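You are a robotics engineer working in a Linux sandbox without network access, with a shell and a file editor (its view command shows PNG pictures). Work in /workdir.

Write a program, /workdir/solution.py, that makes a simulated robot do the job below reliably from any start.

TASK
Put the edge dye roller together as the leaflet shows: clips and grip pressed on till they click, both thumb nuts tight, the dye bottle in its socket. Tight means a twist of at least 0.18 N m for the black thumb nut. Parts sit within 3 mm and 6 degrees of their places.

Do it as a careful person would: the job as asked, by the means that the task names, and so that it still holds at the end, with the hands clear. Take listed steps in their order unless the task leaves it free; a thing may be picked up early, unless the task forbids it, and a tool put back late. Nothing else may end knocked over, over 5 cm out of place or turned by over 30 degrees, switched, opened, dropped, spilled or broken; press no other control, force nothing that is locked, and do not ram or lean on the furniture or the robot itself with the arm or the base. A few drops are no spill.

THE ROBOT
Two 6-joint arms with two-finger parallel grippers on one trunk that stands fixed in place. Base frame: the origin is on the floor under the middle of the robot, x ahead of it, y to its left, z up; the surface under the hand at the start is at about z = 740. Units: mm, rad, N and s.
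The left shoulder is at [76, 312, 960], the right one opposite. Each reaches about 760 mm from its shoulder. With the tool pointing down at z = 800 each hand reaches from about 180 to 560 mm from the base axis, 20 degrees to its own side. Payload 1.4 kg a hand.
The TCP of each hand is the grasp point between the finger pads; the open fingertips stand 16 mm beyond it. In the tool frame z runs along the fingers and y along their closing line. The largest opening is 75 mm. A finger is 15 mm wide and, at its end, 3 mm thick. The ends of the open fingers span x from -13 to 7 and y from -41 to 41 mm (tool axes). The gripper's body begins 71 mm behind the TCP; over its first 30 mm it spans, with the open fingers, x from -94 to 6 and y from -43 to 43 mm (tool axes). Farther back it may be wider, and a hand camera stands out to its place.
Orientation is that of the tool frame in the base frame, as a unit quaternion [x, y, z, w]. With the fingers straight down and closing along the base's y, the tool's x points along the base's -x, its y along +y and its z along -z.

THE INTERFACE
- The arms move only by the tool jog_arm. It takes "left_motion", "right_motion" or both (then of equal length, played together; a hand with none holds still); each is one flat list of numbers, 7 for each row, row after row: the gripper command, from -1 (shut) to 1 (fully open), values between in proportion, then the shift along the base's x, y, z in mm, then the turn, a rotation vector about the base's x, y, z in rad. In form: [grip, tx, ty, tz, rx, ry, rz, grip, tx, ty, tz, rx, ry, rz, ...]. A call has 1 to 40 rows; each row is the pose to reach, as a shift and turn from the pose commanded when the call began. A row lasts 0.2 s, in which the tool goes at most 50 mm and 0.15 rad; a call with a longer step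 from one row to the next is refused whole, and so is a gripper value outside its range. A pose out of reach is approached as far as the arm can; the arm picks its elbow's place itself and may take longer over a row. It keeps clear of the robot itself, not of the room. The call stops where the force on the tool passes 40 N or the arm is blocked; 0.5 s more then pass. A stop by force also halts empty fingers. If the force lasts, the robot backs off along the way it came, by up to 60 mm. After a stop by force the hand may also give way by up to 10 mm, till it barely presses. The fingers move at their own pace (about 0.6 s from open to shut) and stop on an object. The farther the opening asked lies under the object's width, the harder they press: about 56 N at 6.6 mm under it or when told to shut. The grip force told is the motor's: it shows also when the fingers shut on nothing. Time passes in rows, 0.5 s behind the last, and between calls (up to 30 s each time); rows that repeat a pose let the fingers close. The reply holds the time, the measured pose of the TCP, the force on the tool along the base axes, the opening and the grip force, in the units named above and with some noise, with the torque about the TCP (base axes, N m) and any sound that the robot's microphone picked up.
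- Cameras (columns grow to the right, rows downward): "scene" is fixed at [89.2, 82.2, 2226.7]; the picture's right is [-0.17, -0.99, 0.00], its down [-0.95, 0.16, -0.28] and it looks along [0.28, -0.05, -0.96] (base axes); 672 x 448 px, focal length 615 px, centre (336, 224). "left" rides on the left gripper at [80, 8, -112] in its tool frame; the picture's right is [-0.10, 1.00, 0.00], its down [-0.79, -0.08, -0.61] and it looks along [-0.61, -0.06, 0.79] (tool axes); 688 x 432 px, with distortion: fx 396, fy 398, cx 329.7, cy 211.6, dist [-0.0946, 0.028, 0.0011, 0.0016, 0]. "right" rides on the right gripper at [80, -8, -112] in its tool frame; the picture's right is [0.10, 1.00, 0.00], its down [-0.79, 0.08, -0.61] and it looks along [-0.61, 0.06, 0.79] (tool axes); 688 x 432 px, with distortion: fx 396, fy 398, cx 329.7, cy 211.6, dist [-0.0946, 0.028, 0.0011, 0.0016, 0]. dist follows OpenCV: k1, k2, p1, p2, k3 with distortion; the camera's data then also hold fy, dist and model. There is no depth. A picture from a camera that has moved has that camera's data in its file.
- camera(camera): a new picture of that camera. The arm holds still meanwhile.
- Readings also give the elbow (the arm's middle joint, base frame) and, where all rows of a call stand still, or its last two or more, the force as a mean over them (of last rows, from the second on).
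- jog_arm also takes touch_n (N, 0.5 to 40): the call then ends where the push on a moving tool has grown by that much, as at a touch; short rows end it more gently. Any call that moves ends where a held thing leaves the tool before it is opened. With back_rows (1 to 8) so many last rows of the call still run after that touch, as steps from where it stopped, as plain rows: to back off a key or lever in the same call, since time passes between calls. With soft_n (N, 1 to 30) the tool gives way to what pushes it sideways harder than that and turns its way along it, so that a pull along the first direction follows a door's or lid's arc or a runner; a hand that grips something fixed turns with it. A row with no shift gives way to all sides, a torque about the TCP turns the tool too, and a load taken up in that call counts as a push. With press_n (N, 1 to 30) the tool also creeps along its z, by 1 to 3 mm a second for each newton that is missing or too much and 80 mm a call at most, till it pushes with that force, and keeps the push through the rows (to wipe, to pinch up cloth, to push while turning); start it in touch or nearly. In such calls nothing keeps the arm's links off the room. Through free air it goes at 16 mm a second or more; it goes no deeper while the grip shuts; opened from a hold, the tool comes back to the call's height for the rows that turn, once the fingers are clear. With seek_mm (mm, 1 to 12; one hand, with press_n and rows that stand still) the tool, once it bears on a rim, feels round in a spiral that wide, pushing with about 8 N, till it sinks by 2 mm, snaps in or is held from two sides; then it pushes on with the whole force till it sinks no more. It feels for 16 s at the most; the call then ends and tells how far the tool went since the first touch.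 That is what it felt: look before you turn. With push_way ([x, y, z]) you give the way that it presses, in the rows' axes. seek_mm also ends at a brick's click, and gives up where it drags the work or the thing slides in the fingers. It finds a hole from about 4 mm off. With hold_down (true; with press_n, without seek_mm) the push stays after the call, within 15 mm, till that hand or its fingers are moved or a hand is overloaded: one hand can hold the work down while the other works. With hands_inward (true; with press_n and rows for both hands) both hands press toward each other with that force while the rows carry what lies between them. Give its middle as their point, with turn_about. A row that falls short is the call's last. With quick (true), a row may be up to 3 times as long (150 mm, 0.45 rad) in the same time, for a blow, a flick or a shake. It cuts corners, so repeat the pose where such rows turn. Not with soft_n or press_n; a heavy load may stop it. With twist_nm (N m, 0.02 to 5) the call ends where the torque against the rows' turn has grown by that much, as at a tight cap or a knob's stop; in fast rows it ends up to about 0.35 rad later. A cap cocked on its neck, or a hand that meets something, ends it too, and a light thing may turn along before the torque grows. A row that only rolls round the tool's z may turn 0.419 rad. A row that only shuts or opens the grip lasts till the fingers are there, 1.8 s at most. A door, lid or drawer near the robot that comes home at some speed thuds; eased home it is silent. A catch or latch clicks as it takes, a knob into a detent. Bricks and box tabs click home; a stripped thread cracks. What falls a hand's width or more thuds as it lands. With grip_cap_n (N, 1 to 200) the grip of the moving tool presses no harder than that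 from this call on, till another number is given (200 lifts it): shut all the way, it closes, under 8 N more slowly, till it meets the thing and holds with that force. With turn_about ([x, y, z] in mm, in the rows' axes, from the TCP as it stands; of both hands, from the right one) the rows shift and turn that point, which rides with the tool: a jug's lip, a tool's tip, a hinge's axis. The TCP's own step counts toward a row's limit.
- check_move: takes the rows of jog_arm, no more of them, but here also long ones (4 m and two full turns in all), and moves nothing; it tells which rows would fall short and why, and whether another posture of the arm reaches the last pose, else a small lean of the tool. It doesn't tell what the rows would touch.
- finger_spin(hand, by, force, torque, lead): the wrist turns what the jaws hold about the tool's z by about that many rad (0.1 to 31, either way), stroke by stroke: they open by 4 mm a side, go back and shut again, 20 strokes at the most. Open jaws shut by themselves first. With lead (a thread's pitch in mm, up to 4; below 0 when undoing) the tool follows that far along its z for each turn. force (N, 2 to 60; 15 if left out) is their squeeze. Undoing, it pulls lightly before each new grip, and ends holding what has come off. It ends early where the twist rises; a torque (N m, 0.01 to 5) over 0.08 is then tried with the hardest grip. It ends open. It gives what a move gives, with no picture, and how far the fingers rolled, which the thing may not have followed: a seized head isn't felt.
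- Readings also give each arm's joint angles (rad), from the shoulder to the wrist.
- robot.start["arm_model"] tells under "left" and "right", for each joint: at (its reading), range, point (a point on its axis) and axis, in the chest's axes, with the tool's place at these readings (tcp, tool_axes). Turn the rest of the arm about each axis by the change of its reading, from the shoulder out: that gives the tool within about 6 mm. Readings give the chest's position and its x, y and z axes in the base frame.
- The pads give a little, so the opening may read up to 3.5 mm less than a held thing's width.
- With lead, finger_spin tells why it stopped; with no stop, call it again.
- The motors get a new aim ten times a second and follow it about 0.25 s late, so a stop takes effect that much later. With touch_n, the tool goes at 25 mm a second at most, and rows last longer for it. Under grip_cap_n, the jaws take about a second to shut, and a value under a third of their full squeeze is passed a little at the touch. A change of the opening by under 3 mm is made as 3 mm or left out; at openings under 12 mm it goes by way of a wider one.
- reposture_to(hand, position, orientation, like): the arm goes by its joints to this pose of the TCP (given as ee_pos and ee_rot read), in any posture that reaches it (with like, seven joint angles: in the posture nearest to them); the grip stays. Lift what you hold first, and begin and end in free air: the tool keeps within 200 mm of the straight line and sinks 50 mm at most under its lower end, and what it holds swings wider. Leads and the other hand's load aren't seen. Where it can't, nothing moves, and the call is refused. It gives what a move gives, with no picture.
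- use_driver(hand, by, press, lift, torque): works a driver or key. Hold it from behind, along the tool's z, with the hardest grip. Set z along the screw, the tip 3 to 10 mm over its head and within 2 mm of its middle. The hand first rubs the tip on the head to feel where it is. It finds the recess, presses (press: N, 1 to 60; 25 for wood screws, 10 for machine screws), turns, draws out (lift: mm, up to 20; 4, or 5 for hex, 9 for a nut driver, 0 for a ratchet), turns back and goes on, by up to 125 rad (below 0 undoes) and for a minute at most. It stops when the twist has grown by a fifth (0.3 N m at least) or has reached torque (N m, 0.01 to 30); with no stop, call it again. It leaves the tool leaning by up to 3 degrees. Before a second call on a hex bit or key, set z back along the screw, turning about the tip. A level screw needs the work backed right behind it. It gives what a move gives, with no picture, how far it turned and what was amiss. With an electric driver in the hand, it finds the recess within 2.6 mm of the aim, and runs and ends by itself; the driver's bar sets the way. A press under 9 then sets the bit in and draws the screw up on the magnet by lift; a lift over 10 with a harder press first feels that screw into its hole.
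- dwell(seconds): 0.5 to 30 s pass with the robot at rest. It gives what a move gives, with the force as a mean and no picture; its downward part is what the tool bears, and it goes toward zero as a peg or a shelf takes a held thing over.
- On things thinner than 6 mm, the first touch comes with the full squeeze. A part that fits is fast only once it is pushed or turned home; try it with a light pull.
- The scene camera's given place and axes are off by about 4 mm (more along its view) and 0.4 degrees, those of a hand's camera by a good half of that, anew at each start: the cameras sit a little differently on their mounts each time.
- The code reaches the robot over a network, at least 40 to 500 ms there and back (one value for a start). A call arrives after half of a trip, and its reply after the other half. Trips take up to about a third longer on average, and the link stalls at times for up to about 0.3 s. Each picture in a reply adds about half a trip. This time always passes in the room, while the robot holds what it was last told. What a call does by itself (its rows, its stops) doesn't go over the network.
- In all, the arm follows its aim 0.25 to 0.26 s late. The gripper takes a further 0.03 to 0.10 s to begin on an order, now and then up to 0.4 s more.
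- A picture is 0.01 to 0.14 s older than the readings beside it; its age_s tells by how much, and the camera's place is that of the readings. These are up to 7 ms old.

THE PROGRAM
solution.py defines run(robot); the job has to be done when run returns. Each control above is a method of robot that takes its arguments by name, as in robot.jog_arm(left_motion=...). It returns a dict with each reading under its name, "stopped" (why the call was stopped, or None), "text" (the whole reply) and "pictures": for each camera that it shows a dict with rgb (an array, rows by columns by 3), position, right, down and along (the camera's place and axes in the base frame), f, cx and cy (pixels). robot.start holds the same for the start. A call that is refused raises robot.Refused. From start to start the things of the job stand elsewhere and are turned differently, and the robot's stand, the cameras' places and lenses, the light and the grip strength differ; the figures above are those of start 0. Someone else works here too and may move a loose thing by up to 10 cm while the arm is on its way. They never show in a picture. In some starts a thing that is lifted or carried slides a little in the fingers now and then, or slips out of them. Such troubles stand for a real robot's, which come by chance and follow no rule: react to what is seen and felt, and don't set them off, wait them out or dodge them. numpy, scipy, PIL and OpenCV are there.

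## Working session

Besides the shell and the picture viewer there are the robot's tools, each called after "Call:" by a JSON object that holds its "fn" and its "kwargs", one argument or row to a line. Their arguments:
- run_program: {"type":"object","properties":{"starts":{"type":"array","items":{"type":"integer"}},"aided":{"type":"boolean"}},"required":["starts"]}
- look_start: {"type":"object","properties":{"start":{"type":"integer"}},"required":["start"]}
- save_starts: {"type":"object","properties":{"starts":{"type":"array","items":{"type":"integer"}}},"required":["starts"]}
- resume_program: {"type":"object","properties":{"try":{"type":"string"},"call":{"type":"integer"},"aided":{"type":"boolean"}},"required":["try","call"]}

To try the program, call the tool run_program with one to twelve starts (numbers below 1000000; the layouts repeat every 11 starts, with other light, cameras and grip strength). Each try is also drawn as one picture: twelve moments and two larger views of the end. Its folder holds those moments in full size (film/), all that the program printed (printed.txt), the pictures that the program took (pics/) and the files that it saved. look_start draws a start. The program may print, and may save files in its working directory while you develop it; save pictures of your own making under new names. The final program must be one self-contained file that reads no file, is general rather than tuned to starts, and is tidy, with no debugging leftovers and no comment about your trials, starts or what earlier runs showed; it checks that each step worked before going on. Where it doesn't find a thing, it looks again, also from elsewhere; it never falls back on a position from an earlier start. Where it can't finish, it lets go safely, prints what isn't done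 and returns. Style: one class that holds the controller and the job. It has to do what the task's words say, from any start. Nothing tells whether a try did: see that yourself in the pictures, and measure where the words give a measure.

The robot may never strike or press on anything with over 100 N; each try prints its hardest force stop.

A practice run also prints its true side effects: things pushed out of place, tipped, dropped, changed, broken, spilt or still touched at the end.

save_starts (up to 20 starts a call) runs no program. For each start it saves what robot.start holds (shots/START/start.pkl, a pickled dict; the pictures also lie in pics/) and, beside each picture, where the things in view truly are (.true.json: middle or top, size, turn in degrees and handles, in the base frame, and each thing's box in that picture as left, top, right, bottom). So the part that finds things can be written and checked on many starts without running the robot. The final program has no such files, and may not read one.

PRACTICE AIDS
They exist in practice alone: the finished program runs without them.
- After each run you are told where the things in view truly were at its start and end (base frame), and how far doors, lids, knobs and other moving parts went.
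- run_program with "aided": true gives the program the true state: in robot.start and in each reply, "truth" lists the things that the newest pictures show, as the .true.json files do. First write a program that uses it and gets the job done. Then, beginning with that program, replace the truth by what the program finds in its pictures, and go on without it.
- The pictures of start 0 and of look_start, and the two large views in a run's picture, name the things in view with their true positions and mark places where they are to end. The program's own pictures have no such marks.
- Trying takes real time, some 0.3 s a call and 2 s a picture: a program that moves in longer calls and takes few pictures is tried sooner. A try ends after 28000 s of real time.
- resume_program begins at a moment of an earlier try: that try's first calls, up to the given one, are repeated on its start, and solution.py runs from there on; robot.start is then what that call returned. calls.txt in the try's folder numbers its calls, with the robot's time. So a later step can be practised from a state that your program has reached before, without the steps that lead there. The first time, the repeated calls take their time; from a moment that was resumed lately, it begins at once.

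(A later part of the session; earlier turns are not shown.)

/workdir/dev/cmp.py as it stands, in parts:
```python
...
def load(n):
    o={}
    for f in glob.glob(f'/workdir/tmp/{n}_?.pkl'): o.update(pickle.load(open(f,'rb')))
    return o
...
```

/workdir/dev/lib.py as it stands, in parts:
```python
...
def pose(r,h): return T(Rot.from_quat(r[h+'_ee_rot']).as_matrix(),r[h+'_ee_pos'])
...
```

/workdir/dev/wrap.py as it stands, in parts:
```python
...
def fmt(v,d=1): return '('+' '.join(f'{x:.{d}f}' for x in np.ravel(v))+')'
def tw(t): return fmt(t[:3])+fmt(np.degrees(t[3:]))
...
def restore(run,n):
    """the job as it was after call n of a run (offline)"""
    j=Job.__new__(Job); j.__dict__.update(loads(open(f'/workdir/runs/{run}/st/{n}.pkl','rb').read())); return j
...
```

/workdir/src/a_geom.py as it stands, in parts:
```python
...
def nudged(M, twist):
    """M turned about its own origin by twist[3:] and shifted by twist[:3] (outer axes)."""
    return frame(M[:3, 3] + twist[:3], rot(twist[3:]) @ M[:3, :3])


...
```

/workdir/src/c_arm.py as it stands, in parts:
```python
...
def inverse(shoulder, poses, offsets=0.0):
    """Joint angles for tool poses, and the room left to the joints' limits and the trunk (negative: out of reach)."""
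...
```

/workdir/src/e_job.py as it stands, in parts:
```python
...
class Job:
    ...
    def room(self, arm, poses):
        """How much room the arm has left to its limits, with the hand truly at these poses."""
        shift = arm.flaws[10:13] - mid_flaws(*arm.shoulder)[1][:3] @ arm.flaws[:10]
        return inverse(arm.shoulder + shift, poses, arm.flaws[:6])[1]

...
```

View /workdir/tmp/a.png

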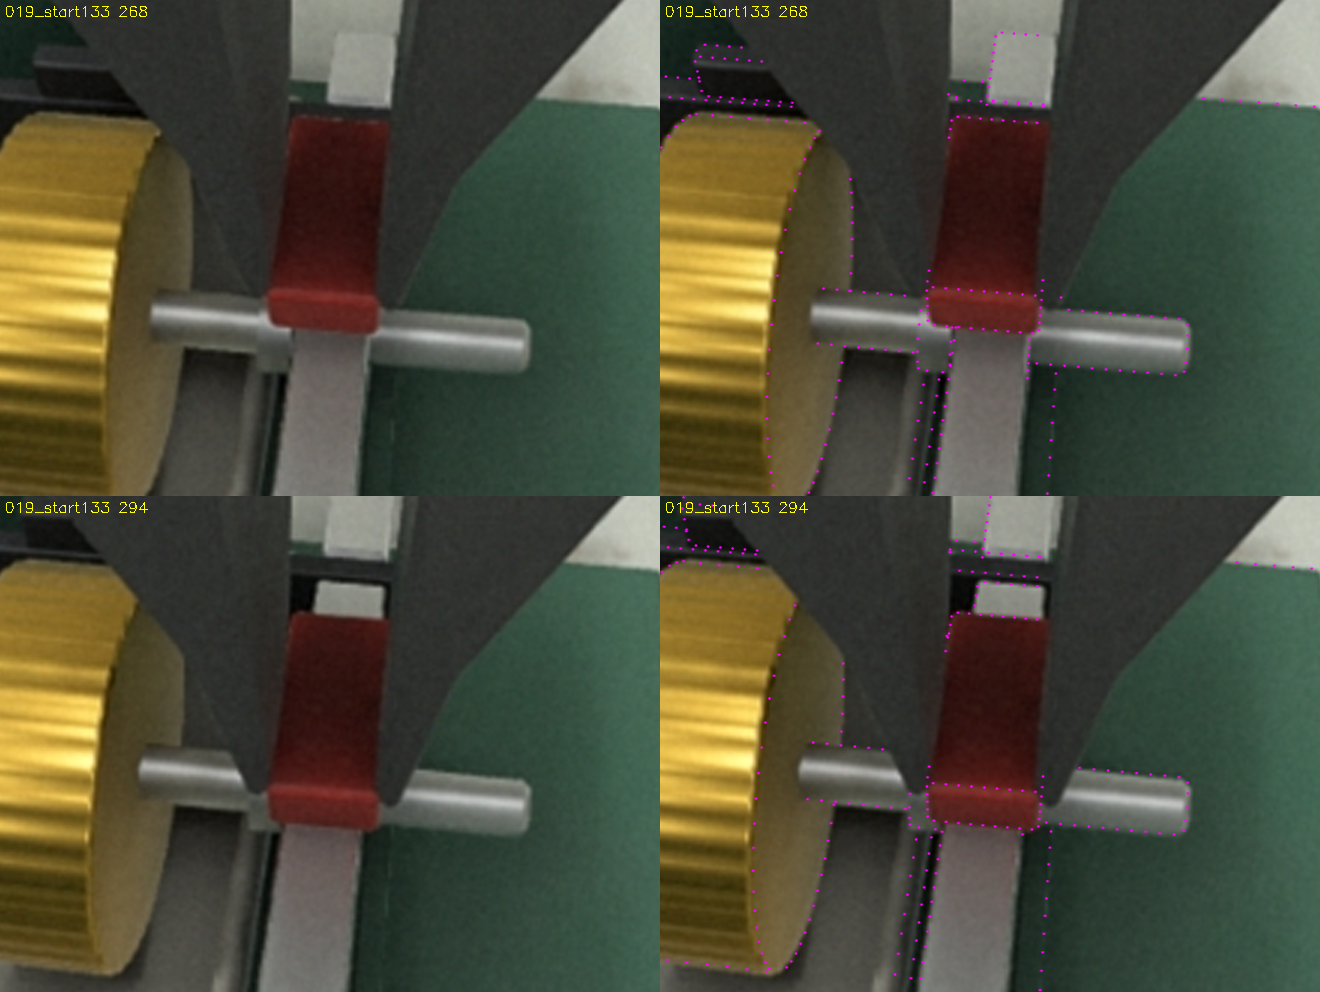

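```bash
cd /workdir; p(){ echo "=== $1"; sed -n "$2p" runs/019_start$1/log.txt | cut -c1-210; }; p 132 372,392; p 136 306,345; p 138 352,400
```

```text
=== 132
[528 1331s] tight nut 0 (0.6 -0.2 1.0)(0.2 0.2 -0.0) 2201.6 0.7
[528 1331s] == fit the nut
[528 1331s] PICK nut (681.5 -121.0 739.9)(0.0 -0.1 -0.1) right seat 1 cost 2.5 w 27 skew (0 0 0) z (0.59 0.16 -0.79) x (-0.77 -0.21 -0.61) -> z (0.53 0.30 -0.79) x (-0.69 -0.40 -0.61)
       pic530 r plate:0.78(0.2 -1.0 -1.0)0.5 base:0.63(0.6 0.6 -0.6)0.2 fence:0.74(0.2 -0.3 0.6)0.2 nut:0.70(-1.5 -1.9 -0.2)0.2
       pic534 r plate:0.62(-0.3 0.8 0.5)0.2 fence:0.00(0.0 0.0 0.0)0.0 base:0.61(-0.6 -1.1 -0.0)0.1 nut:0.05(0.0 0.0 0.0)0.0 WIDE:0.05(0.0 0.0 0.0)0.0
[534 1345s] LOST nut is not where it was
[534 1345s] MISHAP the nut is not where it was
[535 1349s] == find the nut
       pic537 r base:0.70(-0.4 1.0 -0.1)0.0 fence:0.75(0.2 0.0 0.2)0.2 plate:0.82(-0.1 0.1 -0.1)0.2
[537 1351s] recognise nut (680 -123 752) 50 0.38 (698.3 -180.5 749.5)(-84.8 -0.1 70.0) 
       pic539 r base:0.73(1.3 -2.1 0.1)0.1 plate:0.64(-0.2 -0.3 0.3)0.1 roller :0.49(-0.3 0.4 -0.6)0.1
[539 1356s] recognise nut (680 -123 752) 130 0.74 (677.1 -183.6 740.1)(-0.5 -0.1 0.1) 
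       nut:0.74(-0.4 1.3 0.1)0.1
       pic541 r base:0.67(-0.2 -1.3 -0.7)0.1 plate:0.78(-0.0 -0.0 0.1)0.1 roller :0.65(-0.5 0.3 -0.4)0.1 nut:0.72(0.1 0.5 -0.5)0.1
[541 1362s] FOUND nut (677.2 -183.0 739.8)(-0.0 -0.0 0.1)
[541 1362s] == fit the nut
[541 1362s] PICK nut (677.2 -183.0 739.8)(-0.0 -0.0 0.1) right seat 1 cost 2.6 w 27 skew (0 0 0) z (0.71 0.00 -0.71) x (-0.71 0.00 -0.71) -> z (0.61 0.35 -0.71) x (-0.61 -0.35 -0.71)
       pic543 r nut:0.74(-0.6 2.3 -0.5)0.2
       pic547 r nut:0.67(-1.0 -1.9 -0.7)0.2
       pic549 r roller :0.62(-1.1 0.9 -0.8)0.5 nut:0.68(-0.3 -0.5 -0.3)0.1
       pic551 r roller :0.63(0.2 0.5 -0.4)0.2 nut:0.67(-0.2 0.2 -0.0)0.1
=== 136
       fence:0.73(0.8 -0.4 0.0)0.3
[418 977s] == fit the nut
[418 977s] PICK nut (402.5 -158.1 740.4)(-0.0 -0.2 0.2) right seat 0 cost 1.4 w 27 skew (0 0 0) z (0.04 -0.12 -0.99) x (0.26 -0.96 0.13) -> z (-0.03 0.13 -0.99) x (-0.26 0.96 0.13)
       pic420 r base:0.62(0.0 0.6 -0.2)0.1 parts b:0.00(0.0 0.0 0.0)0.0 roller:0.48(-0.4 1.0 -0.1)0.2 nut:0.72(0.5 -0.6 0.4)0.3
       pic423 r roller :0.41(-0.7 0.2 0.4)0.1 base:0.55(0.9 -0.7 0.3)0.2 plate:0.00(0.0 0.0 0.0)0.0 nut:0.70(0.2 -0.5 0.1)0.1
       pic425 r roller :0.40(0.0 0.0 0.0)0.0 base:0.52(-0.2 0.6 1.0)0.2 trough:0.00(0.0 0.0 0.0)0.0 nut:0.60(-0.0 0.1 0.1)0.1
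       pic428 r roller :0.40(0.0 0.0 0.0)0.0 base:0.53(0.1 0.7 0.1)0.2 plate:0.00(0.0 0.0 0.0)0.0 nut:0.53(-0.2 0.2 0.2)0.5
[428 999s] held open 26.1 vs plan (-0.2 -0.1 1.0)(-0.6 -0.1 -0.1)
       pic430 r fence:0.67(-0.3 -0.2 0.9)0.2 roller :0.56(-0.1 0.3 -0.8)0.1 plate:0.75(0.8 -0.9 -0.2)0.6 nut:0.58(-0.3 0.9 -0.3)3.7 base:0.71(-0.2 -0.5 -0.2)0.1
       pic433 r fence:0.57(-1.0 1.3 0.4)0.1 roller :0.59(0.1 -0.1 0.2)0.0 plate:0.73(0.0 -0.2 -0.2)0.3 nut:0.58(0.1 -0.1 -0.1)0.1 base:0.73(-0.2 -0.1 0.0)0.1
[433 1014s] lined up nut 0 (0.9 -1.0 16.5)(0.1 -0.1 -0.0) 0 F (-1.9 -0.8 -1.4) lag (-0.4 0.1 0.6)
[434 1017s] lower nut 0 (-0.9 -1.1 11.6)(-0.0 -0.0 -0.0) F (-0.3 0.5 -0.6) lag (-0.8 -1.2 -0.0)
[435 1020s] lower nut 0 (0.6 0.1 10.9)(0.1 -0.4 -0.0) F (0.9 0.0 1.3) lag (0.5 -0.1 4.3)
[438 1028s] wiggle nut 0 (0.3 -0.7 10.8)(-0.0 -0.1 -0.0) [-1.6  3.8] 5.4 F (-1.2 -0.1 -0.1) lag (0.3 0.6 3.0)
[439 1032s] in nut 0 (1.1 -0.6 11.1)(-0.1 -0.3 -0.0) 0 F (2.1 0.6 2.3) lag (1.3 0.9 2.3)
       pic445 r roller :0.68(-0.2 -0.7 0.3)0.1 fence:0.65(0.2 -0.1 1.2)0.1 plate:0.80(0.2 -0.1 -0.5)0.2 base:0.73(0.1 -0.2 -0.2)0.1 nut:0.14(0.0 0.0 0.0)0.0
[445 1041s] released nut 0 (1.0 -0.3 11.0)(-0.1 -0.3 -0.0) 0.14 0.15 [-0.5 -0.5  1.4]
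[445 1041s] MISHAP the nut does not seem to sit
[446 1045s] == fit the nut
[446 1045s] PICK nut (464.4 -21.6 828.1)(104.9 0.1 -0.2) left seat 0 cost 1.8 w 27 skew (0 0 0) z (0.23 0.13 -0.97) x (0.84 0.48 0.26) -> z (0.22 0.13 -0.97) x (0.84 0.48 0.26)
       pic449 l roller :0.64(1.0 0.8 1.1)0.2 base:0.63(0.2 0.0 0.8)0.2 plate:0.69(0.1 0.5 -0.3)0.2 nut:0.06(0.0 0.0 0.0)0.0 WIDE:0.06(0.0 0.0 0.0)0.0
[449 1061s] LOST nut is not where it was
[449 1061s] MISHAP the nut is not where it was
[450 1065s] == find the nut
       pic452 l roller :0.58(2.1 1.3 1.0)0.3 base:0.58(0.2 0.3 -0.0)0.1 fence:0.55(0.2 0.1 0.1)0.2
[452 1070s] recognise nut (464 -22 840) 50 0.19 (461.1 -5.6 760.0)(-168.7 -0.0 70.1) 
       pic454 l parts b:0.68(-0.3 -1.2 0.3)0.2 base:0.63(-0.1 -0.1 0.5)0.1 roller :0.54(-0.4 0.1 0.1)0.0
[454 1074s] recognise nut (464 -22 840) 130 0.21 (458.6 22.7 759.9)(-169.9 0.0 70.1) 
       pic458 r roller :0.58(-0.3 0.6 -0.4)0.1 base:0.73(0.4 -0.2 -0.2)0.1 plate:0.61(-0.1 0.1 0.4)0.3
[458 1090s] recognise nut (355 -191 753) 45 0.49 (357.5 -200.9 753.7)(162.4 0.0 89.9) 
       nut:0.49(1.8 0.5 -0.0)2.6
       pic460 r roller :0.49(0.6 0.6 -0.8)0.2 base:0.60(0.2 -0.1 0.0)0.0 plate:0.00(0.0 0.0 0.0)0.0 nut:0.43(-0.3 -0.3 -0.2)0.7
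[460 1095s] recognise nut (361 -189 754) 35 0.71 (369.0 -166.4 754.1)(-19.1 0.0 90.0) 
       nut:0.71(0.4 -0.2 0.2)4.0
[460 1095s] FOUND nut (369.2 -166.1 753.8)(-19.0 0.0 90.0)
[460 1095s] == fit the nut
[460 1095s] PICK nut (378.9 -61.2 739.9)(0.0 -0.1 -0.1) right seat 0 cost 1.5 w 27 skew (0 0 0) z (-0.13 0.22 -0.97) x (-0.48 0.84 0.26) -> z (-0.07 0.25 -0.97) x (-0.25 0.93 0.26)
       pic462 r base:0.75(-0.1 -0.9 0.1)0.2 roller :0.00(0.0 0.0 0.0)0.0 plate:0.81(0.1 0.1 0.2)0.2 nut:0.70(0.1 -0.3 0.2)0.1
       pic465 r base:0.63(-1.3 1.3 0.0)0.2 plate:0.70(-0.2 -0.1 0.6)0.1 roller:0.43(0.1 0.2 0.1)0.1 nut:0.72(-0.1 0.5 0.1)0.2
       pic467 r base:0.64(-0.2 -0.1 -0.1)0.0 plate:0.67(-0.1 0.2 0.3)0.1 trough:0.00(0.0 0.0 0.0)0.0 nut:0.71(-0.1 0.1 0.2)0.1
=== 138
[490 1029s] lower nut 1 (1.6 -1.2 10.9)(-0.3 -0.4 -0.0) F (1.5 -0.3 0.7) lag (1.4 -1.2 2.9)
[491 1030s] lower nut 1 (2.4 -2.9 11.4)(-0.3 -0.9 -0.0) F (5.4 -2.0 0.8) lag (2.0 -2.8 5.3)
[492 1034s] peck nut 1 (-0.1 -0.7 10.4)(-0.1 0.1 -0.0) [0. 0. 0.] 2.0 F (-2.0 1.1 2.0) lag (8.9 -4.4 14.1)
[493 1037s] lower nut 1 (1.9 -3.0 10.5)(-0.4 -0.7 -0.0) F (-5.1 3.0 0.1) lag (1.7 -2.2 5.0)
[496 1045s] wiggle nut 1 (2.2 -3.5 10.3)(-0.1 -0.2 -0.0) [-2.9  5. ] 7.88 F (-5.4 1.8 0.0) lag (4.6 -2.0 5.7)
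[497 1048s] peck nut 1 (1.0 0.4 10.2)(-0.3 -0.2 -0.0) [-0.5  0.8  0. ] 2.0 F (-0.8 0.5 2.3) lag (10.4 -4.1 14.8)
[498 1052s] peck nut 1 (-1.9 0.6 10.2)(-0.1 0.1 -0.0) [-2.1  0.8  0. ] 2.0 F (0.2 -1.0 1.8) lag (9.2 -3.9 14.9)
[499 1056s] peck nut 1 (-0.9 0.3 10.4)(-0.0 0.3 0.0) [-0.4 -0.2  0. ] 2.0 F (0.1 -0.2 2.3) lag (8.6 -3.3 15.2)
[500 1060s] peck nut 1 (0.1 -2.0 10.3)(-0.1 -0.1 -0.0) [ 1. -1.  0.] 2.0 F (0.8 -0.2 2.8) lag (8.1 -4.6 15.1)
[501 1064s] peck nut 1 (-1.0 2.0 6.2)(-0.1 -0.3 -0.0) [-2.2  2.8  0. ] 2.0 F (0.6 -0.6 -0.1) lag (10.1 -4.6 10.8)
[502 1067s] lower nut 1 (-0.6 1.8 6.1)(0.0 -0.2 -0.0) F (-3.6 2.1 2.2) lag (2.0 -0.9 7.8)
[505 1074s] wiggle nut 1 (-0.9 2.0 6.3)(0.1 0.3 0.0) [-1.1 -0.5] 0.53 F (1.1 0.1 2.4) lag (3.6 -1.4 6.0)
[506 1077s] in nut 1 (-0.3 2.5 6.5)(0.1 -0.2 -0.0) 8 F (-0.8 -0.2 -1.2) lag (2.7 -0.5 3.8)
       pic512 l fence:0.76(1.1 1.7 -1.1)0.1 plate:0.79(0.2 -0.0 -0.1)0.2 base:0.00(0.0 0.0 0.0)0.0 nut:0.62(-0.1 -0.7 -0.0)0.7
[512 1084s] released nut 1 (-0.9 1.3 6.9)(-0.3 -0.8 -0.0) 0.62 0.62 [-0.2  0.8  0.5]
       nut:0.62(0.0 0.6 -0.6)0.7
[512 1084s] == tighten the nut
[512 1084s] strokes nut 1 (0.1 0.4 6.1)(-0.4 -0.6 -0.0) left 210 105 45.0
       pic514 l plate:0.61(0.8 -1.0 0.5)0.2 fence:0.60(0.5 -0.2 -0.2)0.3 base:0.00(0.0 0.0 0.0)0.0 nut:0.72(0.0 -0.7 -0.8)0.4
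       pic518 l fence:0.70(1.4 0.8 -0.3)0.2 plate:0.71(0.2 0.6 0.0)0.3 base:0.00(0.0 0.0 0.0)0.0 nut:0.64(-0.3 -0.3 -0.0)0.3
       pic520 l fence:0.72(0.9 0.6 -0.2)0.5 plate:0.72(-0.2 -0.3 0.0)0.2 base:0.39(0.0 0.0 0.0)0.0 nut:0.65(-0.3 -0.2 0.1)0.1
       pic523 l fence:0.73(0.5 0.0 -0.1)0.2 plate:0.73(-0.1 -0.2 -0.1)0.2 base:0.44(-0.3 -0.8 0.2)0.1 nut:0.62(-0.2 -0.0 -0.0)0.1
[524 1105s] stroke nut 1 (-0.0 0.3 6.0)(0.0 -0.1 -0.0) 0 0 105.0 [ 0.17  0.19 -0.03] [ 1.3 -0.7  0.2] [-12.6   4.2 -22.1]
       pic526 l fence:0.65(0.9 -3.3 0.0)0.4 plate:0.75(0.2 0.1 0.2)0.1 wiper:0.62(-0.0 -0.4 0.1)0.9 base:0.61(0.1 -0.1 -0.0)0.0 nut:0.61(-0.0 0.1 -0.0)0.2
[527 1114s] MISHAP the fingers have come off the nut
[528 1117s]    !! left hand out of reach, approached as far as the arm can: row 9 (row 9: the arm can't take that pose from this posture; short by 6.0 mm and 0.017 rad)
[528 1117s] == tighten the nut
[528 1117s] strokes nut 1 (-0.0 0.3 5.7)(0.1 -0.3 -0.0) left 210 105 45.0
       pic530 l fence:0.68(0.2 -0.6 -0.4)0.3 plate:0.67(0.0 -0.0 0.0)0.0 base:0.00(0.0 0.0 0.0)0.0 nut:0.70(-0.2 -0.1 0.2)0.1
       pic534 l fence:0.67(0.9 0.1 -0.4)0.1 plate:0.71(0.0 0.0 -0.0)0.0 base:0.00(0.0 0.0 0.0)0.0 nut:0.65(-0.4 -0.1 0.1)0.1
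       pic536 l fence:0.63(-0.2 0.4 0.2)0.2 plate:0.72(0.3 0.1 -0.1)0.0 wiper:0.00(0.0 0.0 0.0)0.0 nut:0.60(-0.1 -0.0 -0.1)0.1
       pic539 l fence:0.63(0.1 -0.4 -0.3)0.2 plate:0.67(0.1 0.1 -0.1)0.1 base:0.46(-0.0 -0.3 0.1)0.1 nut:0.62(-0.1 -0.0 -0.1)0.1
       pic542 l fence:0.62(0.0 -0.5 0.1)0.2 plate:0.71(0.1 0.0 -0.1)0.1 wiper:0.00(0.0 0.0 0.0)0.0 nut:0.60(-0.1 -0.1 0.0)0.0
[545 1147s] stroke nut 1 (-0.2 0.3 5.6)(-0.0 0.0 -0.0) 0 0 105.0 [ 0.17 -0.61  0.01] [-5.9  2.5 -0.1] [-19.3   7.4 -31.5]
       pic547 l fence:0.60(0.4 -3.2 -0.2)0.2 plate:0.73(0.0 -0.1 0.4)0.2 wiper:0.65(0.1 0.1 0.1)0.3 base:0.54(0.0 0.1 0.0)0.0 nut:0.55(-0.0 0.2 0.2)0.1
[548 1156s] MISHAP the fingers have come off the nut
[549 1157s]    !! left hand out of reach, approached as far as the arm can: row 3 (row 3: the arm can't take that pose from this posture; short by 6.0 mm and 0.017 rad)
[549 1157s] == tighten the nut
[549 1157s] strokes nut 1 (-0.2 0.3 5.5)(-0.0 -0.1 -0.0) left 210 105 45.0
       pic551 l plate:0.00(0.0 0.0 0.0)0.0 fence:0.53(2.0 -2.3 0.2)0.2 nut:0.70(-0.4 0.3 0.1)0.1
       pic555 l fence:0.67(2.0 -0.3 -0.1)0.2 plate:0.71(0.2 0.3 -0.2)0.1 base:0.41(0.1 0.1 -0.0)0.1 nut:0.60(-0.4 0.1 -0.1)0.1
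       pic557 l fence:0.65(-0.2 1.1 0.2)0.2 plate:0.70(-0.1 0.3 -0.2)0.1 base:0.47(0.0 -0.1 0.0)0.1 nut:0.58(-0.2 0.1 -0.1)0.1
       pic560 l fence:0.60(0.3 -0.5 -0.3)0.2 plate:0.71(-0.1 0.1 -0.1)0.1 base:0.47(-0.1 -0.2 0.1)0.1 nut:0.60(-0.2 0.1 -0.0)0.1
       pic562 l fence:0.67(0.3 -0.5 0.2)0.1 plate:0.73(-0.1 -0.0 -0.1)0.1 base:0.46(-0.1 -0.2 0.1)0.1 nut:0.60(-0.2 -0.0 0.0)0.0
[563 1182s] stroke nut 1 (-0.4 0.3 5.5)(-0.1 0.0 -0.0) 0 0 105.0 [0.06 0.03 0.03] [0.5 0.8 0.8] [ 0.9  1.9 -0.8]
       pic565 l fence:0.62(-1.5 -0.9 -1.7)0.2 plate:0.71(0.2 0.2 -0.2)0.1 base:0.00(0.0 0.0 0.0)0.0 nut:0.63(-0.4 -0.1 -0.0)0.0
[566 1192s] stroke nut 1 (-0.5 0.3 5.0)(-0.1 0.1 -0.0) 1 0 210.0 [0.12 0.26 0.11] [-6.7  0.7  1.5] [1.8 1.4 2.1]
[568 1201s] stroke nut 1 (-0.5 0.3 4.7)(-0.1 0.1 -0.0) 2 0 315.0 [ 0.15  0.35 -0.07] [ 9.6 -1.1  2.2] [-2.6 -0.7 -1.8]
[570 1210s] stroke nut 1 (-0.5 0.3 4.4)(-0.1 0.1 -0.0) 3 0 420.0 [-0.08  0.05  0.04] [-3.1  1.1  0.8] [-5.   2.8 -9.8]
```

```bash
cd /workdir; p(){ echo "=== $1"; sed -n "$2p" runs/019_start$1/log.txt | cut -c1-210; }; p 140 362,415;  p 140 445,490
```

```text
=== 140
[510 1126s] == find the nut
       pic512 r base:0.54(0.1 -0.4 0.1)0.1 parts b:0.73(-0.7 -0.1 0.3)0.1 fence:0.00(0.0 0.0 0.0)0.0
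[512 1128s] recognise nut (369 4 756) 50 0.40 (349.0 -8.7 754.2)(129.9 -0.0 89.9) 
       nut:0.40(0.7 2.6 0.2)5.3
       pic514 r parts b:0.73(1.5 -1.9 0.5)0.3 base:0.73(0.5 0.3 -0.3)0.1 plate:0.00(0.0 0.0 0.0)0.0 nut:0.33(0.0 0.0 0.0)0.0
[514 1132s] recognise nut (359 -1 754) 35 0.32 (345.5 -8.9 753.8)(122.7 0.0 89.9) 
       pic516 r base:0.54(0.9 -1.7 0.4)0.2 plate:0.77(0.3 0.4 0.3)0.3 roller:0.33(0.0 0.0 0.0)0.0
[516 1136s] recognise nut (369 4 756) 130 0.58 (351.2 -6.4 748.8)(127.2 0.0 70.1) 
       nut:0.59(0.6 -11.3 0.1)21.1
       pic518 r parts b:0.75(-1.5 0.5 -0.5)0.1 base:0.60(-0.9 -0.9 1.3)0.3 fence:0.00(0.0 0.0 0.0)0.0 nut:0.59(-0.2 -0.2 0.2)0.1
[518 1140s] FOUND nut (351.1 -6.6 748.7)(124.8 7.0 71.2)
[518 1140s] == fit the nut
[518 1140s] PICK nut (351.1 -6.6 748.7)(124.8 7.0 71.2) left seat 0 cost 2.7 w 27 skew (0 0 0) z (-0.30 -0.34 -0.89) x (-0.77 -0.47 0.44) -> z (0.18 -0.68 -0.71) x (-0.18 0.68 -0.71)
       pic521 l base:0.58(-2.3 -0.5 0.2)0.1 plate:0.81(-0.0 0.1 0.2)0.2 fence:0.00(0.0 0.0 0.0)0.0 nut:0.62(0.0 0.1 0.4)0.1
       pic524 l base:0.59(-0.4 -0.3 0.0)0.1 plate:0.79(-0.1 0.2 0.3)0.1 fence:0.00(0.0 0.0 0.0)0.0 nut:0.58(-0.2 0.2 0.5)0.2
       pic526 l base:0.57(-0.6 -0.5 -0.1)0.1 trough:0.00(0.0 0.0 0.0)0.0 cheek:0.00(0.0 0.0 0.0)0.0 nut:0.56(0.1 -0.2 0.3)0.1
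       pic529 l base:0.56(0.0 0.6 0.3)0.2 trough:0.00(0.0 0.0 0.0)0.0 cheek:0.00(0.0 0.0 0.0)0.0 nut:0.55(-0.0 0.1 0.4)0.1
       pic532 l base:0.57(0.0 0.6 0.0)0.2 trough:0.00(0.0 0.0 0.0)0.0 cheek:0.00(0.0 0.0 0.0)0.0 nut:0.56(0.2 -0.0 0.2)0.1
       pic536 l base:0.60(-0.0 0.3 0.1)0.1 plate:0.79(-0.1 0.0 0.4)0.1 trough:0.00(0.0 0.0 0.0)0.0 nut:0.57(-1.0 -1.0 -0.7)2.4
[536 1179s] held open 26.5 vs plan (1.8 -0.1 0.6)(0.1 -2.3 -0.1)
       pic538 l fence:0.70(-0.7 -1.3 0.5)0.3 roller :0.57(-0.2 0.3 -1.4)0.3 plate:0.79(0.1 0.1 0.0)0.1 nut:0.60(-0.2 1.1 0.2)1.2 base:0.48(0.1 -0.0 0.1)0.0
       pic541 l fence:0.67(-0.0 0.2 0.1)0.1 plate:0.79(-0.0 0.1 -0.0)0.1 roller :0.57(0.4 -0.1 -0.4)0.1 nut:0.60(-0.1 0.4 0.1)0.2 base:0.45(0.1 -0.2 -0.0)0.0
[541 1190s] lined up nut 0 (0.2 0.6 15.3)(0.1 0.1 -0.0) 0 F (-0.9 0.3 -0.3) lag (0.1 0.4 -0.4)
[542 1193s] lower nut 0 (0.7 -0.4 10.6)(0.1 -0.3 -0.0) F (-1.7 1.5 0.3) lag (0.6 -0.3 0.2)
[543 1195s] lower nut 0 (2.5 -1.9 10.1)(-0.3 -0.6 0.0) F (0.8 -1.1 0.6) lag (2.3 -1.6 4.6)
[546 1203s] wiggle nut 0 (1.9 -1.2 9.9)(0.1 -0.1 -0.0) [-2.3  4.4] 6.72 F (-0.5 1.4 -0.3) lag (3.3 -1.6 4.5)
[547 1206s] in nut 0 (1.3 -1.7 9.8)(0.1 0.1 -0.0) 0 F (-3.7 2.0 0.6) lag (1.0 -2.0 2.9)
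       pic553 l fence:0.72(1.6 1.5 0.3)0.3 plate:0.76(-0.1 0.1 0.1)0.1 cheek:0.00(0.0 0.0 0.0)0.0 base:0.54(0.1 0.2 0.0)0.1 nut:0.05(0.0 0.0 0.0)0.0
[553 1214s] released nut 0 (0.8 -2.2 9.7)(0.1 0.1 -0.0) 0.05 0.11 [-0.2  0.1 -1.5]
[553 1214s] MISHAP the nut does not seem to sit
[554 1217s] == fit the nut
       pic556 l roller :0.53(-2.9 0.6 1.0)0.2 parts b:0.59(1.3 -0.7 -1.2)0.1 plate:0.70(0.1 0.3 0.2)0.1 base:0.62(0.2 0.2 0.0)0.0 nut:0.11(0.0 0.0 0.0)0.0
[556 1221s] released nut 0 (0.8 -2.2 9.7)(0.1 0.1 -0.0) 0.11 0.15 [-0.  0. -2.]
[556 1221s] PICK nut (464.9 -23.1 827.0)(105.1 -0.1 0.2) right seat 0 cost 1.6 w 27 skew (0 0 0) z (0.18 -0.18 -0.97) x (0.68 -0.68 0.26) -> z (0.18 -0.18 -0.97) x (0.68 -0.68 0.26)
       pic559 r parts b:0.65(-1.0 -1.3 0.1)0.1 base:0.77(0.1 0.1 -0.1)0.0 plate:0.82(0.0 -0.1 0.1)0.0 nut:0.10(0.0 0.0 0.0)0.0 WIDE:0.10(0.0 0.0 0.0)0.0
[559 1237s] LOST nut is not where it was
[559 1237s] MISHAP the nut is not where it was
[560 1240s] == find the nut
       pic562 r base:0.63(0.9 -2.5 0.2)0.3 parts b:0.77(-0.3 -0.1 0.7)0.1 plate:0.72(-0.3 0.1 0.5)0.1
[562 1244s] recognise nut (465 -23 839) 50 0.25 (445.7 3.3 759.9)(89.4 -0.0 69.7) 
       pic564 r base:0.56(0.8 -2.1 -0.3)0.2 plate:0.69(-0.1 -0.1 -0.1)0.0 fence:0.71(-0.1 -0.0 0.1)0.1
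[564 1248s] recognise nut (465 -23 839) 130 0.17 (477.3 -78.6 765.0)(-92.7 -0.0 90.2) 
       pic568 r roller :0.54(0.5 1.0 -0.2)0.1 base:0.66(0.2 -0.2 -0.1)0.0 plate:0.61(-0.1 0.1 -0.0)0.0
[568 1263s] recognise nut (400 -155 752) 45 0.65 (396.4 -142.8 764.7)(-0.6 0.1 -180.0) 
       nut:0.65(0.1 -0.7 0.0)0.0
       pic570 r roller :0.45(-0.3 1.4 -0.8)0.1 base:0.61(0.0 -0.1 -0.1)0.0 plate:0.00(0.0 0.0 0.0)0.0 nut:0.59(-0.2 -0.0 0.1)0.0
[570 1268s] FOUND nut (396.3 -142.8 764.7)(0.0 0.1 -180.0)
[570 1268s] == fit the nut
[570 1268s] PICK nut (650.9 -56.4 739.8)(-0.0 -0.1 0.1) right seat 0 cost 8.9 w 27 skew (0 0 0) z (0.21 0.77 -0.61) x (-0.16 -0.59 -0.79) -> z (0.21 0.77 -0.61) x (-0.16 -0.59 -0.79)
       pic572 r base:0.64(1.7 -2.4 -0.7)0.4 parts b:0.39(0.0 0.0 0.0)0.0 fence:0.58(0.0 0.3 -0.1)0.3 nut:0.60(0.6 -1.4 -0.3)0.1
       pic575 r base:0.57(1.7 1.8 -0.2)0.1 parts b:0.20(0.0 0.0 0.0)0.0 wiper:0.64(-0.0 0.4 -0.2)1.0 nut:0.60(0.2 -0.3 -0.2)0.1
       pic577 r base:0.47(0.5 -0.1 0.1)0.1 parts b:0.00(0.0 0.0 0.0)0.0 wiper:0.65(-0.4 1.1 -0.3)0.2 nut:0.57(-0.1 0.2 -0.3)0.1
       pic580 r base:0.41(0.3 0.7 -0.0)0.1 parts b:0.00(0.0 0.0 0.0)0.0 wiper:0.56(-0.1 0.1 0.1)0.3 nut:0.59(0.1 0.5 -0.1)0.1
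       pic582 r base:0.41(-0.0 0.1 -0.1)0.0 parts b:0.00(0.0 0.0 0.0)0.0 wiper:0.59(-0.1 0.2 0.1)0.1 nut:0.63(-0.0 0.5 0.0)0.3
=== 140
       pic634 r parts b:0.74(-1.2 -0.2 0.4)0.1 fence:0.63(-0.3 -0.0 -0.1)0.0 plate:0.58(-0.0 -0.1 0.1)0.1 base:0.65(0.2 -0.2 0.3)0.1 nut:0.63(-0.0 0.0 0.0)0.1
[635 1486s] stroke nut 0 (0.3 -0.2 1.7)(0.2 0.2 -0.0) 9 0 1950.0 [-0.31  0.31  0.08] [4.1 2.4 2.3] [-0.2  0.2 -0.7]
[637 1500s] stroke nut 0 (0.3 -0.2 1.2)(0.2 0.2 -0.0) 10 0 2145.0 [-0.1   0.05 -0.01] [2.  1.7 3.3] [-0.2  0.3  0.3]
[639 1510s]    !! stopped in row 9 (right hand): the torque grew by the amount asked; the commanded pose is now the measured one
[639 1510s] stroke nut 0 (0.3 -0.2 0.6)(0.2 0.2 -0.0) 11 1 2191.8 [ 0.   -0.28 -0.23] [-4.2 -2.2 -0.7] [-0.5 -1.4  0. ]
[641 1517s]    !! stopped in row 7 (right hand): the torque grew by the amount asked; the commanded pose is now the measured one
[641 1517s] stroke nut 0 (0.3 -0.2 0.5)(0.2 0.2 -0.0) 12 2 2199.8 [ 0.03  0.06 -0.11] [3.7 1.7 1. ] [ 0.8 -1.9  2.4]
       pic646 r parts b:0.67(2.2 -1.5 0.4)0.3 fence:0.74(0.0 -0.2 -0.4)0.1 plate:0.54(-0.1 0.1 -0.3)0.1 base:0.69(0.1 -0.1 0.2)0.0 nut:0.64(-0.0 -0.1 0.1)0.4
[646 1524s] tight nut 0 (0.3 -0.2 0.5)(-0.1 -0.1 0.0) 2199.8 0.64
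[646 1524s] == fit the nut
[646 1524s] PICK nut (396.1 -142.8 764.7)(0.0 0.1 -180.0) right seat None cost 22.1 w 18 skew (0 0 0) z (0.13 -0.48 -0.87) x (0.22 -0.84 0.50) -> z (0.35 0.61 -0.71) x (-0.35 -0.61 -0.71)
       pic648 r base:0.61(-2.8 -1.0 0.1)0.2 plate:0.73(-0.3 0.0 -0.2)0.1 roller :0.43(-0.3 -0.0 0.4)0.1 nut:0.80(0.0 -0.0 0.3)0.0
       pic652 r roller :0.44(-1.6 -1.1 0.5)0.2 base:0.54(0.3 -0.2 0.9)0.1 trough:0.15(0.0 0.0 0.0)0.0 nut:0.79(-0.0 -0.1 0.2)0.0
       pic654 r roller :0.42(-0.5 -0.0 -0.3)0.1 base:0.55(-0.0 -0.1 0.2)0.0 plate:0.00(0.0 0.0 0.0)0.0 nut:0.78(-0.0 0.1 0.1)0.0
       pic657 r roller :0.46(-0.4 -0.2 -0.2)0.1 base:0.53(0.1 -0.2 0.2)0.0 plate:0.00(0.0 0.0 0.0)0.0 nut:0.73(0.1 -0.0 0.5)0.4
[657 1543s] held open 15.7 vs plan (0.4 -0.1 0.1)(-0.1 0.4 -0.1)
[658 1546s]    !! stopped in row 10 (right hand): the held thing left the tool; the commanded pose is now the measured one
[658 1546s] LOST nut has slipped out
[658 1546s] MISHAP the nut has slipped out
[659 1549s] == find the nut
       pic661 r roller :0.46(0.8 -0.3 0.4)0.1 base:0.68(0.8 -0.6 -0.3)0.1 plate:0.72(0.0 -0.0 0.1)0.2
[661 1552s] recognise nut (382 -60 758) 50 0.68 (376.5 -57.7 764.9)(-0.1 0.1 -180.0) 
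       nut:0.70(0.9 1.9 0.1)0.0
       pic663 r parts b:0.73(0.2 -0.4 0.3)0.1 base:0.58(0.4 0.2 0.1)0.1 roller :0.49(0.1 0.0 -0.3)0.0 nut:0.69(0.2 -0.0 0.1)0.1
[663 1555s] FOUND nut (376.8 -57.6 764.7)(-0.0 0.0 180.0)
[663 1555s] == fit the nut
[663 1555s] PICK nut (376.8 -57.6 764.7)(-0.0 0.0 180.0) right seat None cost 22.7 w 18 skew (0 0 0) z (0.25 -0.43 -0.87) x (0.43 -0.75 0.50) -> z (0.35 0.61 -0.71) x (-0.35 -0.61 -0.71)
       pic665 r base:0.57(-2.1 -1.1 0.4)0.1 fence:0.72(-0.0 -0.1 0.2)0.1 plate:0.74(-0.2 0.0 -0.0)0.1 nut:0.82(-0.0 -0.6 0.4)0.0
       pic669 r plate:0.79(-0.5 -1.9 0.0)0.2 base:0.59(0.0 -0.2 0.3)0.0 fence:0.68(0.0 0.1 -0.0)0.1 nut:0.81(-0.1 0.2 0.3)0.0
       pic671 r plate:0.75(-0.7 -0.0 -0.4)0.0 base:0.60(-0.1 0.2 0.1)0.1 fence:0.00(0.0 0.0 0.0)0.0 nut:0.80(-0.1 0.1 0.3)0.0
       pic674 r plate:0.80(-0.6 0.3 -0.0)0.0 base:0.56(-0.0 -0.0 0.1)0.1 fence:0.69(0.0 0.1 -0.0)0.0 nut:0.78(0.1 0.0 0.4)0.1
[674 1576s] held open 15.6 vs plan (-1.1 -0.1 -0.0)(-0.1 -0.1 -0.1)
       pic676 r parts b:0.65(0.8 -0.1 -1.0)0.2 base:0.67(0.5 -0.2 0.2)0.1 cheek:0.00(0.0 0.0 0.0)0.0 nut:0.69(0.0 0.0 0.1)0.2
[685 1598s] == find the nut
       pic687 r base:0.52(0.3 0.7 0.2)0.1 parts b:0.74(-0.3 -0.0 0.1)0.0 plate:0.69(-0.2 -0.1 0.6)0.3
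[687 1600s] recognise nut (369 4 756) 50 0.41 (364.8 22.6 753.7)(14.9 -0.0 89.9) 
       nut:0.41(0.5 -0.0 -0.0)0.1
       pic689 r parts b:0.73(1.1 -1.3 0.2)0.3 base:0.71(0.6 0.3 -0.5)0.1 plate:0.00(0.0 0.0 0.0)0.0 nut:0.42(0.4 -0.1 0.4)1.0
[689 1604s] recognise nut (368 11 754) 35 0.58 (373.8 -13.6 753.9)(-167.8 -0.0 90.2) 
       nut:0.57(-1.0 -1.4 0.1)2.9
[689 1604s] FOUND nut (373.9 -13.7 753.7)(-167.9 0.0 90.1)
[689 1604s] == fit the nut
[689 1604s] PICK nut (373.9 -13.7 753.7)(-167.9 0.0 90.1) right seat 1 cost 3.1 w 27 skew (0 0 0) z (0.08 -0.38 -0.92) x (0.19 -0.90 0.38) -> z (0.00 0.92 -0.38) x (-0.00 -0.38 -0.92)
       pic691 r parts b:0.70(-0.4 -0.4 -0.6)0.0 base:0.64(-0.5 -0.5 1.1)0.2 cheek:0.00(0.0 0.0 0.0)0.0 nut:0.49(-0.6 -0.8 0.7)1.1 WIDE:0.49(0.0 0.0 0.0)0.0
       pic695 r base:0.64(-0.3 -1.3 0.0)0.1 parts b:0.68(-0.1 0.0 0.2)0.0 fence:0.45(0.1 -0.0 0.1)0.1 nut:0.51(0.1 0.2 0.1)0.1 WIDE:0.51(0.0 0.0 0.0)0.0
       pic697 r parts b:0.67(-0.0 0.0 -0.0)0.0 base:0.66(-0.6 -0.4 0.3)0.1 nut:0.58(0.0 0.2 0.0)0.3
```

```bash
cd /workdir; cat > tmp/t41.py <<'E'
exec(open('/workdir/dev/wrap.py').read())
run=sys.argv[1]; lo,hi=map(int,sys.argv[2:4]); f=open(f'/workdir/runs/{run}/mv.pkl','rb')
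for _ in range(2000):
    try: n,name,k,r=pickle.load(f)
    except EOFError: break
    if lo<=n<=hi:
        h='left' if 'left_motion' in k else 'right'; j=restore(run,n-1); a=j.arms[h=='right']; m=np.reshape(k[h+'_motion'],(-1,7))
        cmd=[nudged(a.aim,x[1:]) for x in m]; M=lib.pose(r,h); Q,room=inverse(a.shoulder,np.array(cmd))
        print(n,h,len(m),'grip',m[-1,0].round(2),'open',r[h+'_gripper_width'],'gf',r[h+'_gripper_force'],'read-cmd',tw(gap(M,cmd[-1])),'q',fmt(np.delete(r[h+'_joint angles'],2),2),'qcmd',fmt(Q[-1],2),'room',room.min().round(2),'F',fmt(r[h+'_wrist_force']),r.get('heard'))
        if len(sys.argv)>4: print(np.c_[Q,room,np.array(cmd)[:,:3,3]])
E
timeout 60 python3 tmp/t41.py 019_start138 521 528;  timeout 60 python3 tmp/t41.py 019_start138 543 549; timeout 60 python3 tmp/t41.py 019_start138 561 572; timeout 60 python3 tmp/t41.py 019_start138 524 524 v; grep -h -E 'wiggle' runs/01[589]_*/log.txt | sed -E 's/.*wiggle ([a-z]+) . \(\S+ \S+ (\S+)\)\(.*\] (\S+) F.*/\1 \2 \3/' | sort -k1,1 -k2n | awk '{a[$1]=a[$1]" "$2"/"$3} END{for(k in a) print k,a[k]}'
```

```text
521 left 6 grip 0.36 open 51.0 gf 0.1 read-cmd (-0.7 0.6 -4.0)(-0.6 -0.2 0.6) q (0.52 1.15 0.67 0.91 2.23 0.85) qcmd (-0.52 1.16 0.63 0.93 0.66 0.84) room 0.11 F (-4.2 3.3 -0.5) None
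522 left 6 grip 0.36 open 51.0 gf 0.0 read-cmd (-0.5 1.5 -1.7)(-0.4 -0.4 0.6) q (0.52 1.15 0.67 0.91 2.24 0.85) qcmd (-0.53 1.17 0.62 0.94 0.66 0.84) room 0.1 F (2.1 -1.9 0.0) None
524 left 17 grip -1.0 open 25.9 gf 55.9 read-cmd (-11.7 4.2 -17.6)(2.0 4.0 0.7) q (0.25 1.28 0.46 1.10 0.93 -0.94) qcmd (-0.25 1.25 0.48 1.05 -0.66 -0.95) room 0.03 F (1.3 -0.7 0.2) None
525 left 18 grip -0.01 open 36.6 gf 0.2 read-cmd (-30.0 19.7 -15.8)(4.8 8.4 -1.1) q (0.52 1.16 0.67 1.06 2.22 0.82) qcmd (-0.53 1.17 0.61 0.95 0.66 0.85) room 0.03 F (-6.0 4.1 0.3) None
527 left 17 grip -1.0 open 0.0 gf 42.9 read-cmd (-27.8 19.2 -26.7)(4.4 9.1 2.6) q (0.24 1.27 0.51 1.15 0.95 -0.91) qcmd (-0.25 1.24 0.50 1.03 -0.66 -0.94) room 0.04 F (-11.2 3.9 -2.4) None
528 left 15 grip -1.0 open 0.0 gf 43.3 read-cmd (10.7 -6.1 10.1)(-2.6 -4.3 0.3) q (0.24 1.28 0.30 1.26 0.94 -0.91) qcmd (-0.24 1.24 0.42 1.28 -0.61 -0.92) room -0.13 F (-2.8 0.1 1.1) None
543 left 6 grip 0.36 open 51.0 gf 0.0 read-cmd (-4.9 2.1 -10.9)(-2.4 -0.1 0.4) q (0.52 1.14 0.71 0.87 2.21 0.86) qcmd (-0.53 1.24 0.48 1.02 0.68 0.84) room 0.01 F (-2.5 2.8 -0.2) None
544 left 6 grip 0.36 open 51.0 gf 0.0 read-cmd (-6.4 2.7 -14.7)(-2.2 0.2 0.4) q (0.52 1.14 0.72 0.87 2.21 0.86) qcmd (-0.53 1.25 0.46 1.03 0.67 0.85) room 0.01 F (-1.4 1.6 0.8) None
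545 left 17 grip -1.0 open 26.9 gf 56.2 read-cmd (-22.7 9.2 -28.0)(3.8 6.3 -0.0) q (0.26 1.37 0.31 1.22 0.96 -0.95) qcmd (-0.25 1.27 0.42 1.08 -0.64 -0.94) room -0.03 F (-5.9 2.5 -0.1) None
546 left 18 grip -0.01 open 36.3 gf 0.1 read-cmd (-33.5 20.6 -16.4)(3.3 7.4 -1.3) q (0.52 1.12 0.75 0.99 2.22 0.82) qcmd (-0.53 1.24 0.49 1.02 0.67 0.85) room -0.03 F (-1.5 0.6 2.7) None
548 left 17 grip -1.0 open 0.0 gf 39.7 read-cmd (-35.4 22.9 -33.2)(5.0 11.1 2.1) q (0.24 1.35 0.36 1.25 0.97 -0.92) qcmd (-0.26 1.27 0.42 1.07 -0.64 -0.93) room -0.02 F (-6.9 5.1 -0.1) None
549 left 17 grip -1.0 open 0.0 gf 39.0 read-cmd (17.8 -8.7 -16.7)(-4.0 -6.4 -0.2) q (0.25 1.34 0.30 1.20 0.95 -0.92) qcmd (-0.25 1.25 0.42 1.30 -0.58 -0.92) room -0.25 F (2.3 0.7 0.8) None
561 left 6 grip 0.36 open 51.0 gf 0.0 read-cmd (0.1 -5.1 1.8)(0.4 -0.3 -0.6) q (0.53 1.17 0.63 0.94 2.23 0.86) qcmd (-0.52 1.16 0.65 0.93 0.65 0.87) room 0.12 F (-0.2 0.1 0.0) None
563 left 17 grip -1.0 open 26.6 gf 55.8 read-cmd (2.8 -3.9 6.4)(-0.1 -1.0 -0.3) q (0.24 1.19 0.60 0.96 0.91 -0.93) qcmd (-0.24 1.19 0.62 0.96 -0.66 -0.93) room 0.11 F (0.5 0.8 0.8) None
564 left 18 grip -0.01 open 36.6 gf 0.0 read-cmd (1.0 -4.1 5.1)(0.4 -0.5 -0.6) q (0.53 1.15 0.64 0.93 2.23 0.86) qcmd (-0.52 1.15 0.67 0.92 0.65 0.87) room 0.11 F (-6.3 4.4 -0.9) None
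566 left 17 grip -1.0 open 26.2 gf 55.8 read-cmd (5.9 -4.6 10.7)(-1.2 -1.8 -0.0) q (0.24 1.15 0.67 0.91 0.89 -0.92) qcmd (-0.24 1.17 0.67 0.93 -0.67 -0.93) room 0.15 F (-6.7 0.7 1.5) None
567 left 18 grip -0.01 open 37.1 gf 0.1 read-cmd (3.4 -4.7 6.1)(0.1 -1.0 -0.9) q (0.53 1.15 0.66 0.91 2.23 0.85) qcmd (-0.52 1.15 0.68 0.91 0.65 0.87) room 0.15 F (-2.6 1.8 -0.4) None
568 left 17 grip -1.0 open 26.6 gf 55.8 read-cmd (0.0 -7.3 5.4)(-0.8 -0.2 -0.7) q (0.24 1.18 0.63 0.95 0.89 -0.93) qcmd (-0.24 1.17 0.65 0.94 -0.67 -0.93) room 0.13 F (9.6 -1.1 2.2) None
569 left 18 grip -0.01 open 36.6 gf 0.1 read-cmd (2.6 -4.1 4.1)(-0.1 -0.7 -0.9) q (0.53 1.13 0.71 0.88 2.23 0.85) qcmd (-0.52 1.14 0.71 0.89 0.65 0.87) room 0.13 F (-7.5 4.3 -1.2) None
570 left 17 grip -1.0 open 26.2 gf 56.1 read-cmd (-2.5 -3.7 -2.5)(-0.1 0.7 0.0) q (0.24 1.18 0.65 0.94 0.90 -0.92) qcmd (-0.24 1.17 0.65 0.94 -0.67 -0.93) room 0.14 F (-3.1 1.1 0.8) None
571 left 18 grip -0.01 open 37.1 gf 0.0 read-cmd (1.3 -4.4 5.5)(0.2 -0.9 -1.1) q (0.53 1.13 0.72 0.88 2.23 0.85) qcmd (-0.52 1.14 0.71 0.89 0.65 0.87) room 0.14 F (-3.4 1.6 0.0) None
572 left 17 grip -1.0 open 26.7 gf 56.8 read-cmd (2.6 -3.7 6.1)(-0.4 -0.8 -0.1) q (0.24 1.17 0.64 0.94 0.90 -0.93) qcmd (-0.24 1.17 0.65 0.94 -0.67 -0.93) room 0.14 F (9.7 -0.8 2.3) None
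524 left 17 grip -1.0 open 25.9 gf 55.9 read-cmd (-11.7 4.2 -17.6)(2.0 4.0 0.7) q (0.25 1.28 0.46 1.10 0.93 -0.94) qcmd (-0.25 1.25 0.48 1.05 -0.66 -0.95) room 0.03 F (1.3 -0.7 0.2) None
[[ -0.53   1.17   0.62   0.94   0.66   0.84   0.11 598.48  75.83 851.22]
 [ -0.52   1.13   0.71   0.88   0.63   0.79   0.19 594.71  75.56 844.39]
 [ -0.51   1.06   0.87   0.74   0.58   0.69   0.35 594.26  76.45 843.57]
 [ -0.5    0.98   1.03   0.59   0.5    0.55   0.56 593.78  77.76 842.47]
 [ -0.48   0.93   1.14   0.47   0.41   0.42   0.72 593.51  79.02 841.51]
 [ -0.46   0.89   1.21   0.39   0.31   0.3    0.84 593.45  80.23 840.72]
 [ -0.43   0.86   1.27   0.33   0.21   0.18   0.93 593.58  81.37 840.11]
 [ -0.41   0.85   1.3    0.3    0.1    0.07   0.98 593.91  82.42 839.7 ]
 [ -0.39   0.85   1.3    0.29  -0.01  -0.04   0.99 594.44  83.38 839.5 ]
 [ -0.36   0.85   1.29   0.31  -0.12  -0.16   0.97 595.14  84.23 839.5 ]
 [ -0.34   0.87   1.26   0.35  -0.22  -0.27   0.91 596.02  84.97 839.72]
 [ -0.31   0.9    1.2    0.41  -0.33  -0.39   0.82 597.05  85.58 840.13]
 [ -0.29   0.94   1.11   0.5   -0.42  -0.51   0.68 598.21  86.08 840.73]
 [ -0.28   1.     0.99   0.62  -0.51  -0.65   0.51 599.48  86.45 841.5 ]
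 [ -0.26   1.08   0.81   0.79  -0.59  -0.79   0.29 600.86  86.69 842.43]
 [ -0.25   1.17   0.63   0.94  -0.64  -0.9    0.12 601.84  86.76 843.14]
 [ -0.25   1.25   0.48   1.05  -0.66  -0.95   0.03 602.36  86.77 843.52]]
clip  -2.0/3.24 -0.8/3.57 -0.5/1.59 -0.4/2.5 -0.0/2.39 0.0/1.82 0.1/1.86 0.1/2.93 0.1/3.23 0.2/3.63 0.3/2.59 0.3/2.89 0.3/2.96 0.4/3.3 0.4/3.8 0.4/4.17 0.5/1.15 0.5/2.42 0.6/1.9 0.6/1.94 0.6/2.25 0.6/2.62 0.6/2.82 0.6/3.9 0.6/4.77 0.7/2.42 0.8/1.71 0.9/1.51 0.9/2.72 0.9/3.02 1.0/1.6 1.0/1.66 1.0/1.94 1.0/2.33 1.0/2.67 1.0/2.92 1.0/4.07 1.1/1.11 1.1/1.71 1.1/2.17 1.1/2.99 1.1/3.06 1.1/3.17 1.2/3.47 1.3/1.41 1.3/1.8 1.3/2.5 1.3/2.58 1.4/1.79 1.5/2.94 1.7/1.53 1.7/3.36 1.8/1.6 1.9/4.8 2.1/2.02 2.1/9.24 2.2/8.87 2.3/3.46 2.5/1.87 2.5/7.31 2.9/2.3 3.2/0.93 3.5/0.71 3.9/2.22 4.2/0.51 4.4/1.78 4.5/1.45 4.9/1.53 5.1/7.04
trough  -0.5/3.26 -0.4/4.02 -0.4/4.65 -0.3/2.8 -0.2/3.87 -0.0/3.28 0.1/2.62 0.1/3.77 0.1/4.37 0.1/4.56 0.3/2.26 0.3/3.59 0.4/3.55 0.4/3.95 0.4/3.95 0.5/3.72 0.5/3.84 0.5/4.78 0.6/4.48 0.6/4.68 0.6/5.16 0.7/2.96 0.7/3.69 0.7/3.78 0.7/4.2 0.7/4.32 0.8/3.96 1.0/3.71 1.1/3.82 1.1/4.01 1.4/4.53 1.6/4.4
nut  1.0/1.31 4.6/0.99 4.9/0.19 4.9/0.21 4.9/1.5 5.1/-0.0 5.2/0.95 5.3/0.49 5.3/1.54 5.3/1.74 5.5/1.56 5.6/0.15 5.6/7.6 5.7/1.33 5.7/1.39 5.8/0.61 5.8/1.81 5.9/1.26 5.9/1.34 5.9/1.63 5.9/1.83 5.9/5.62 6.0/2.17 6.0/2.68 6.1/0.81 6.2/0.06 6.2/0.23 6.2/0.79 6.2/0.86 6.2/0.93 6.2/1.34 6.2/1.73 6.2/1.97 6.2/2.31 6.2/4.39 6.3/0.53 6.3/0.96 6.3/1.27 6.3/4.21 6.4/0.43 6.4/0.75 6.4/1.43 6.4/2.06 6.5/1.04 6.5/1.53 6.5/1.56 6.5/2.06 6.6/0.59 6.6/0.88 6.6/1.28 6.6/1.73 6.7/1.65 6.8/1.56 7.5/1.57 7.6/2.6 9.0/2.63 9.2/10.45 9.2/9.84 9.5/10.08 9.9/6.72 10.1/9.1 10.1/9.51 10.2/7.74 10.2/8.63 10.2/9.73 10.3/7.88 10.3/8.39 10.3/9.48 10.4/5.77 10.6/9.6 10.7/12.1 10.8/5.4
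```

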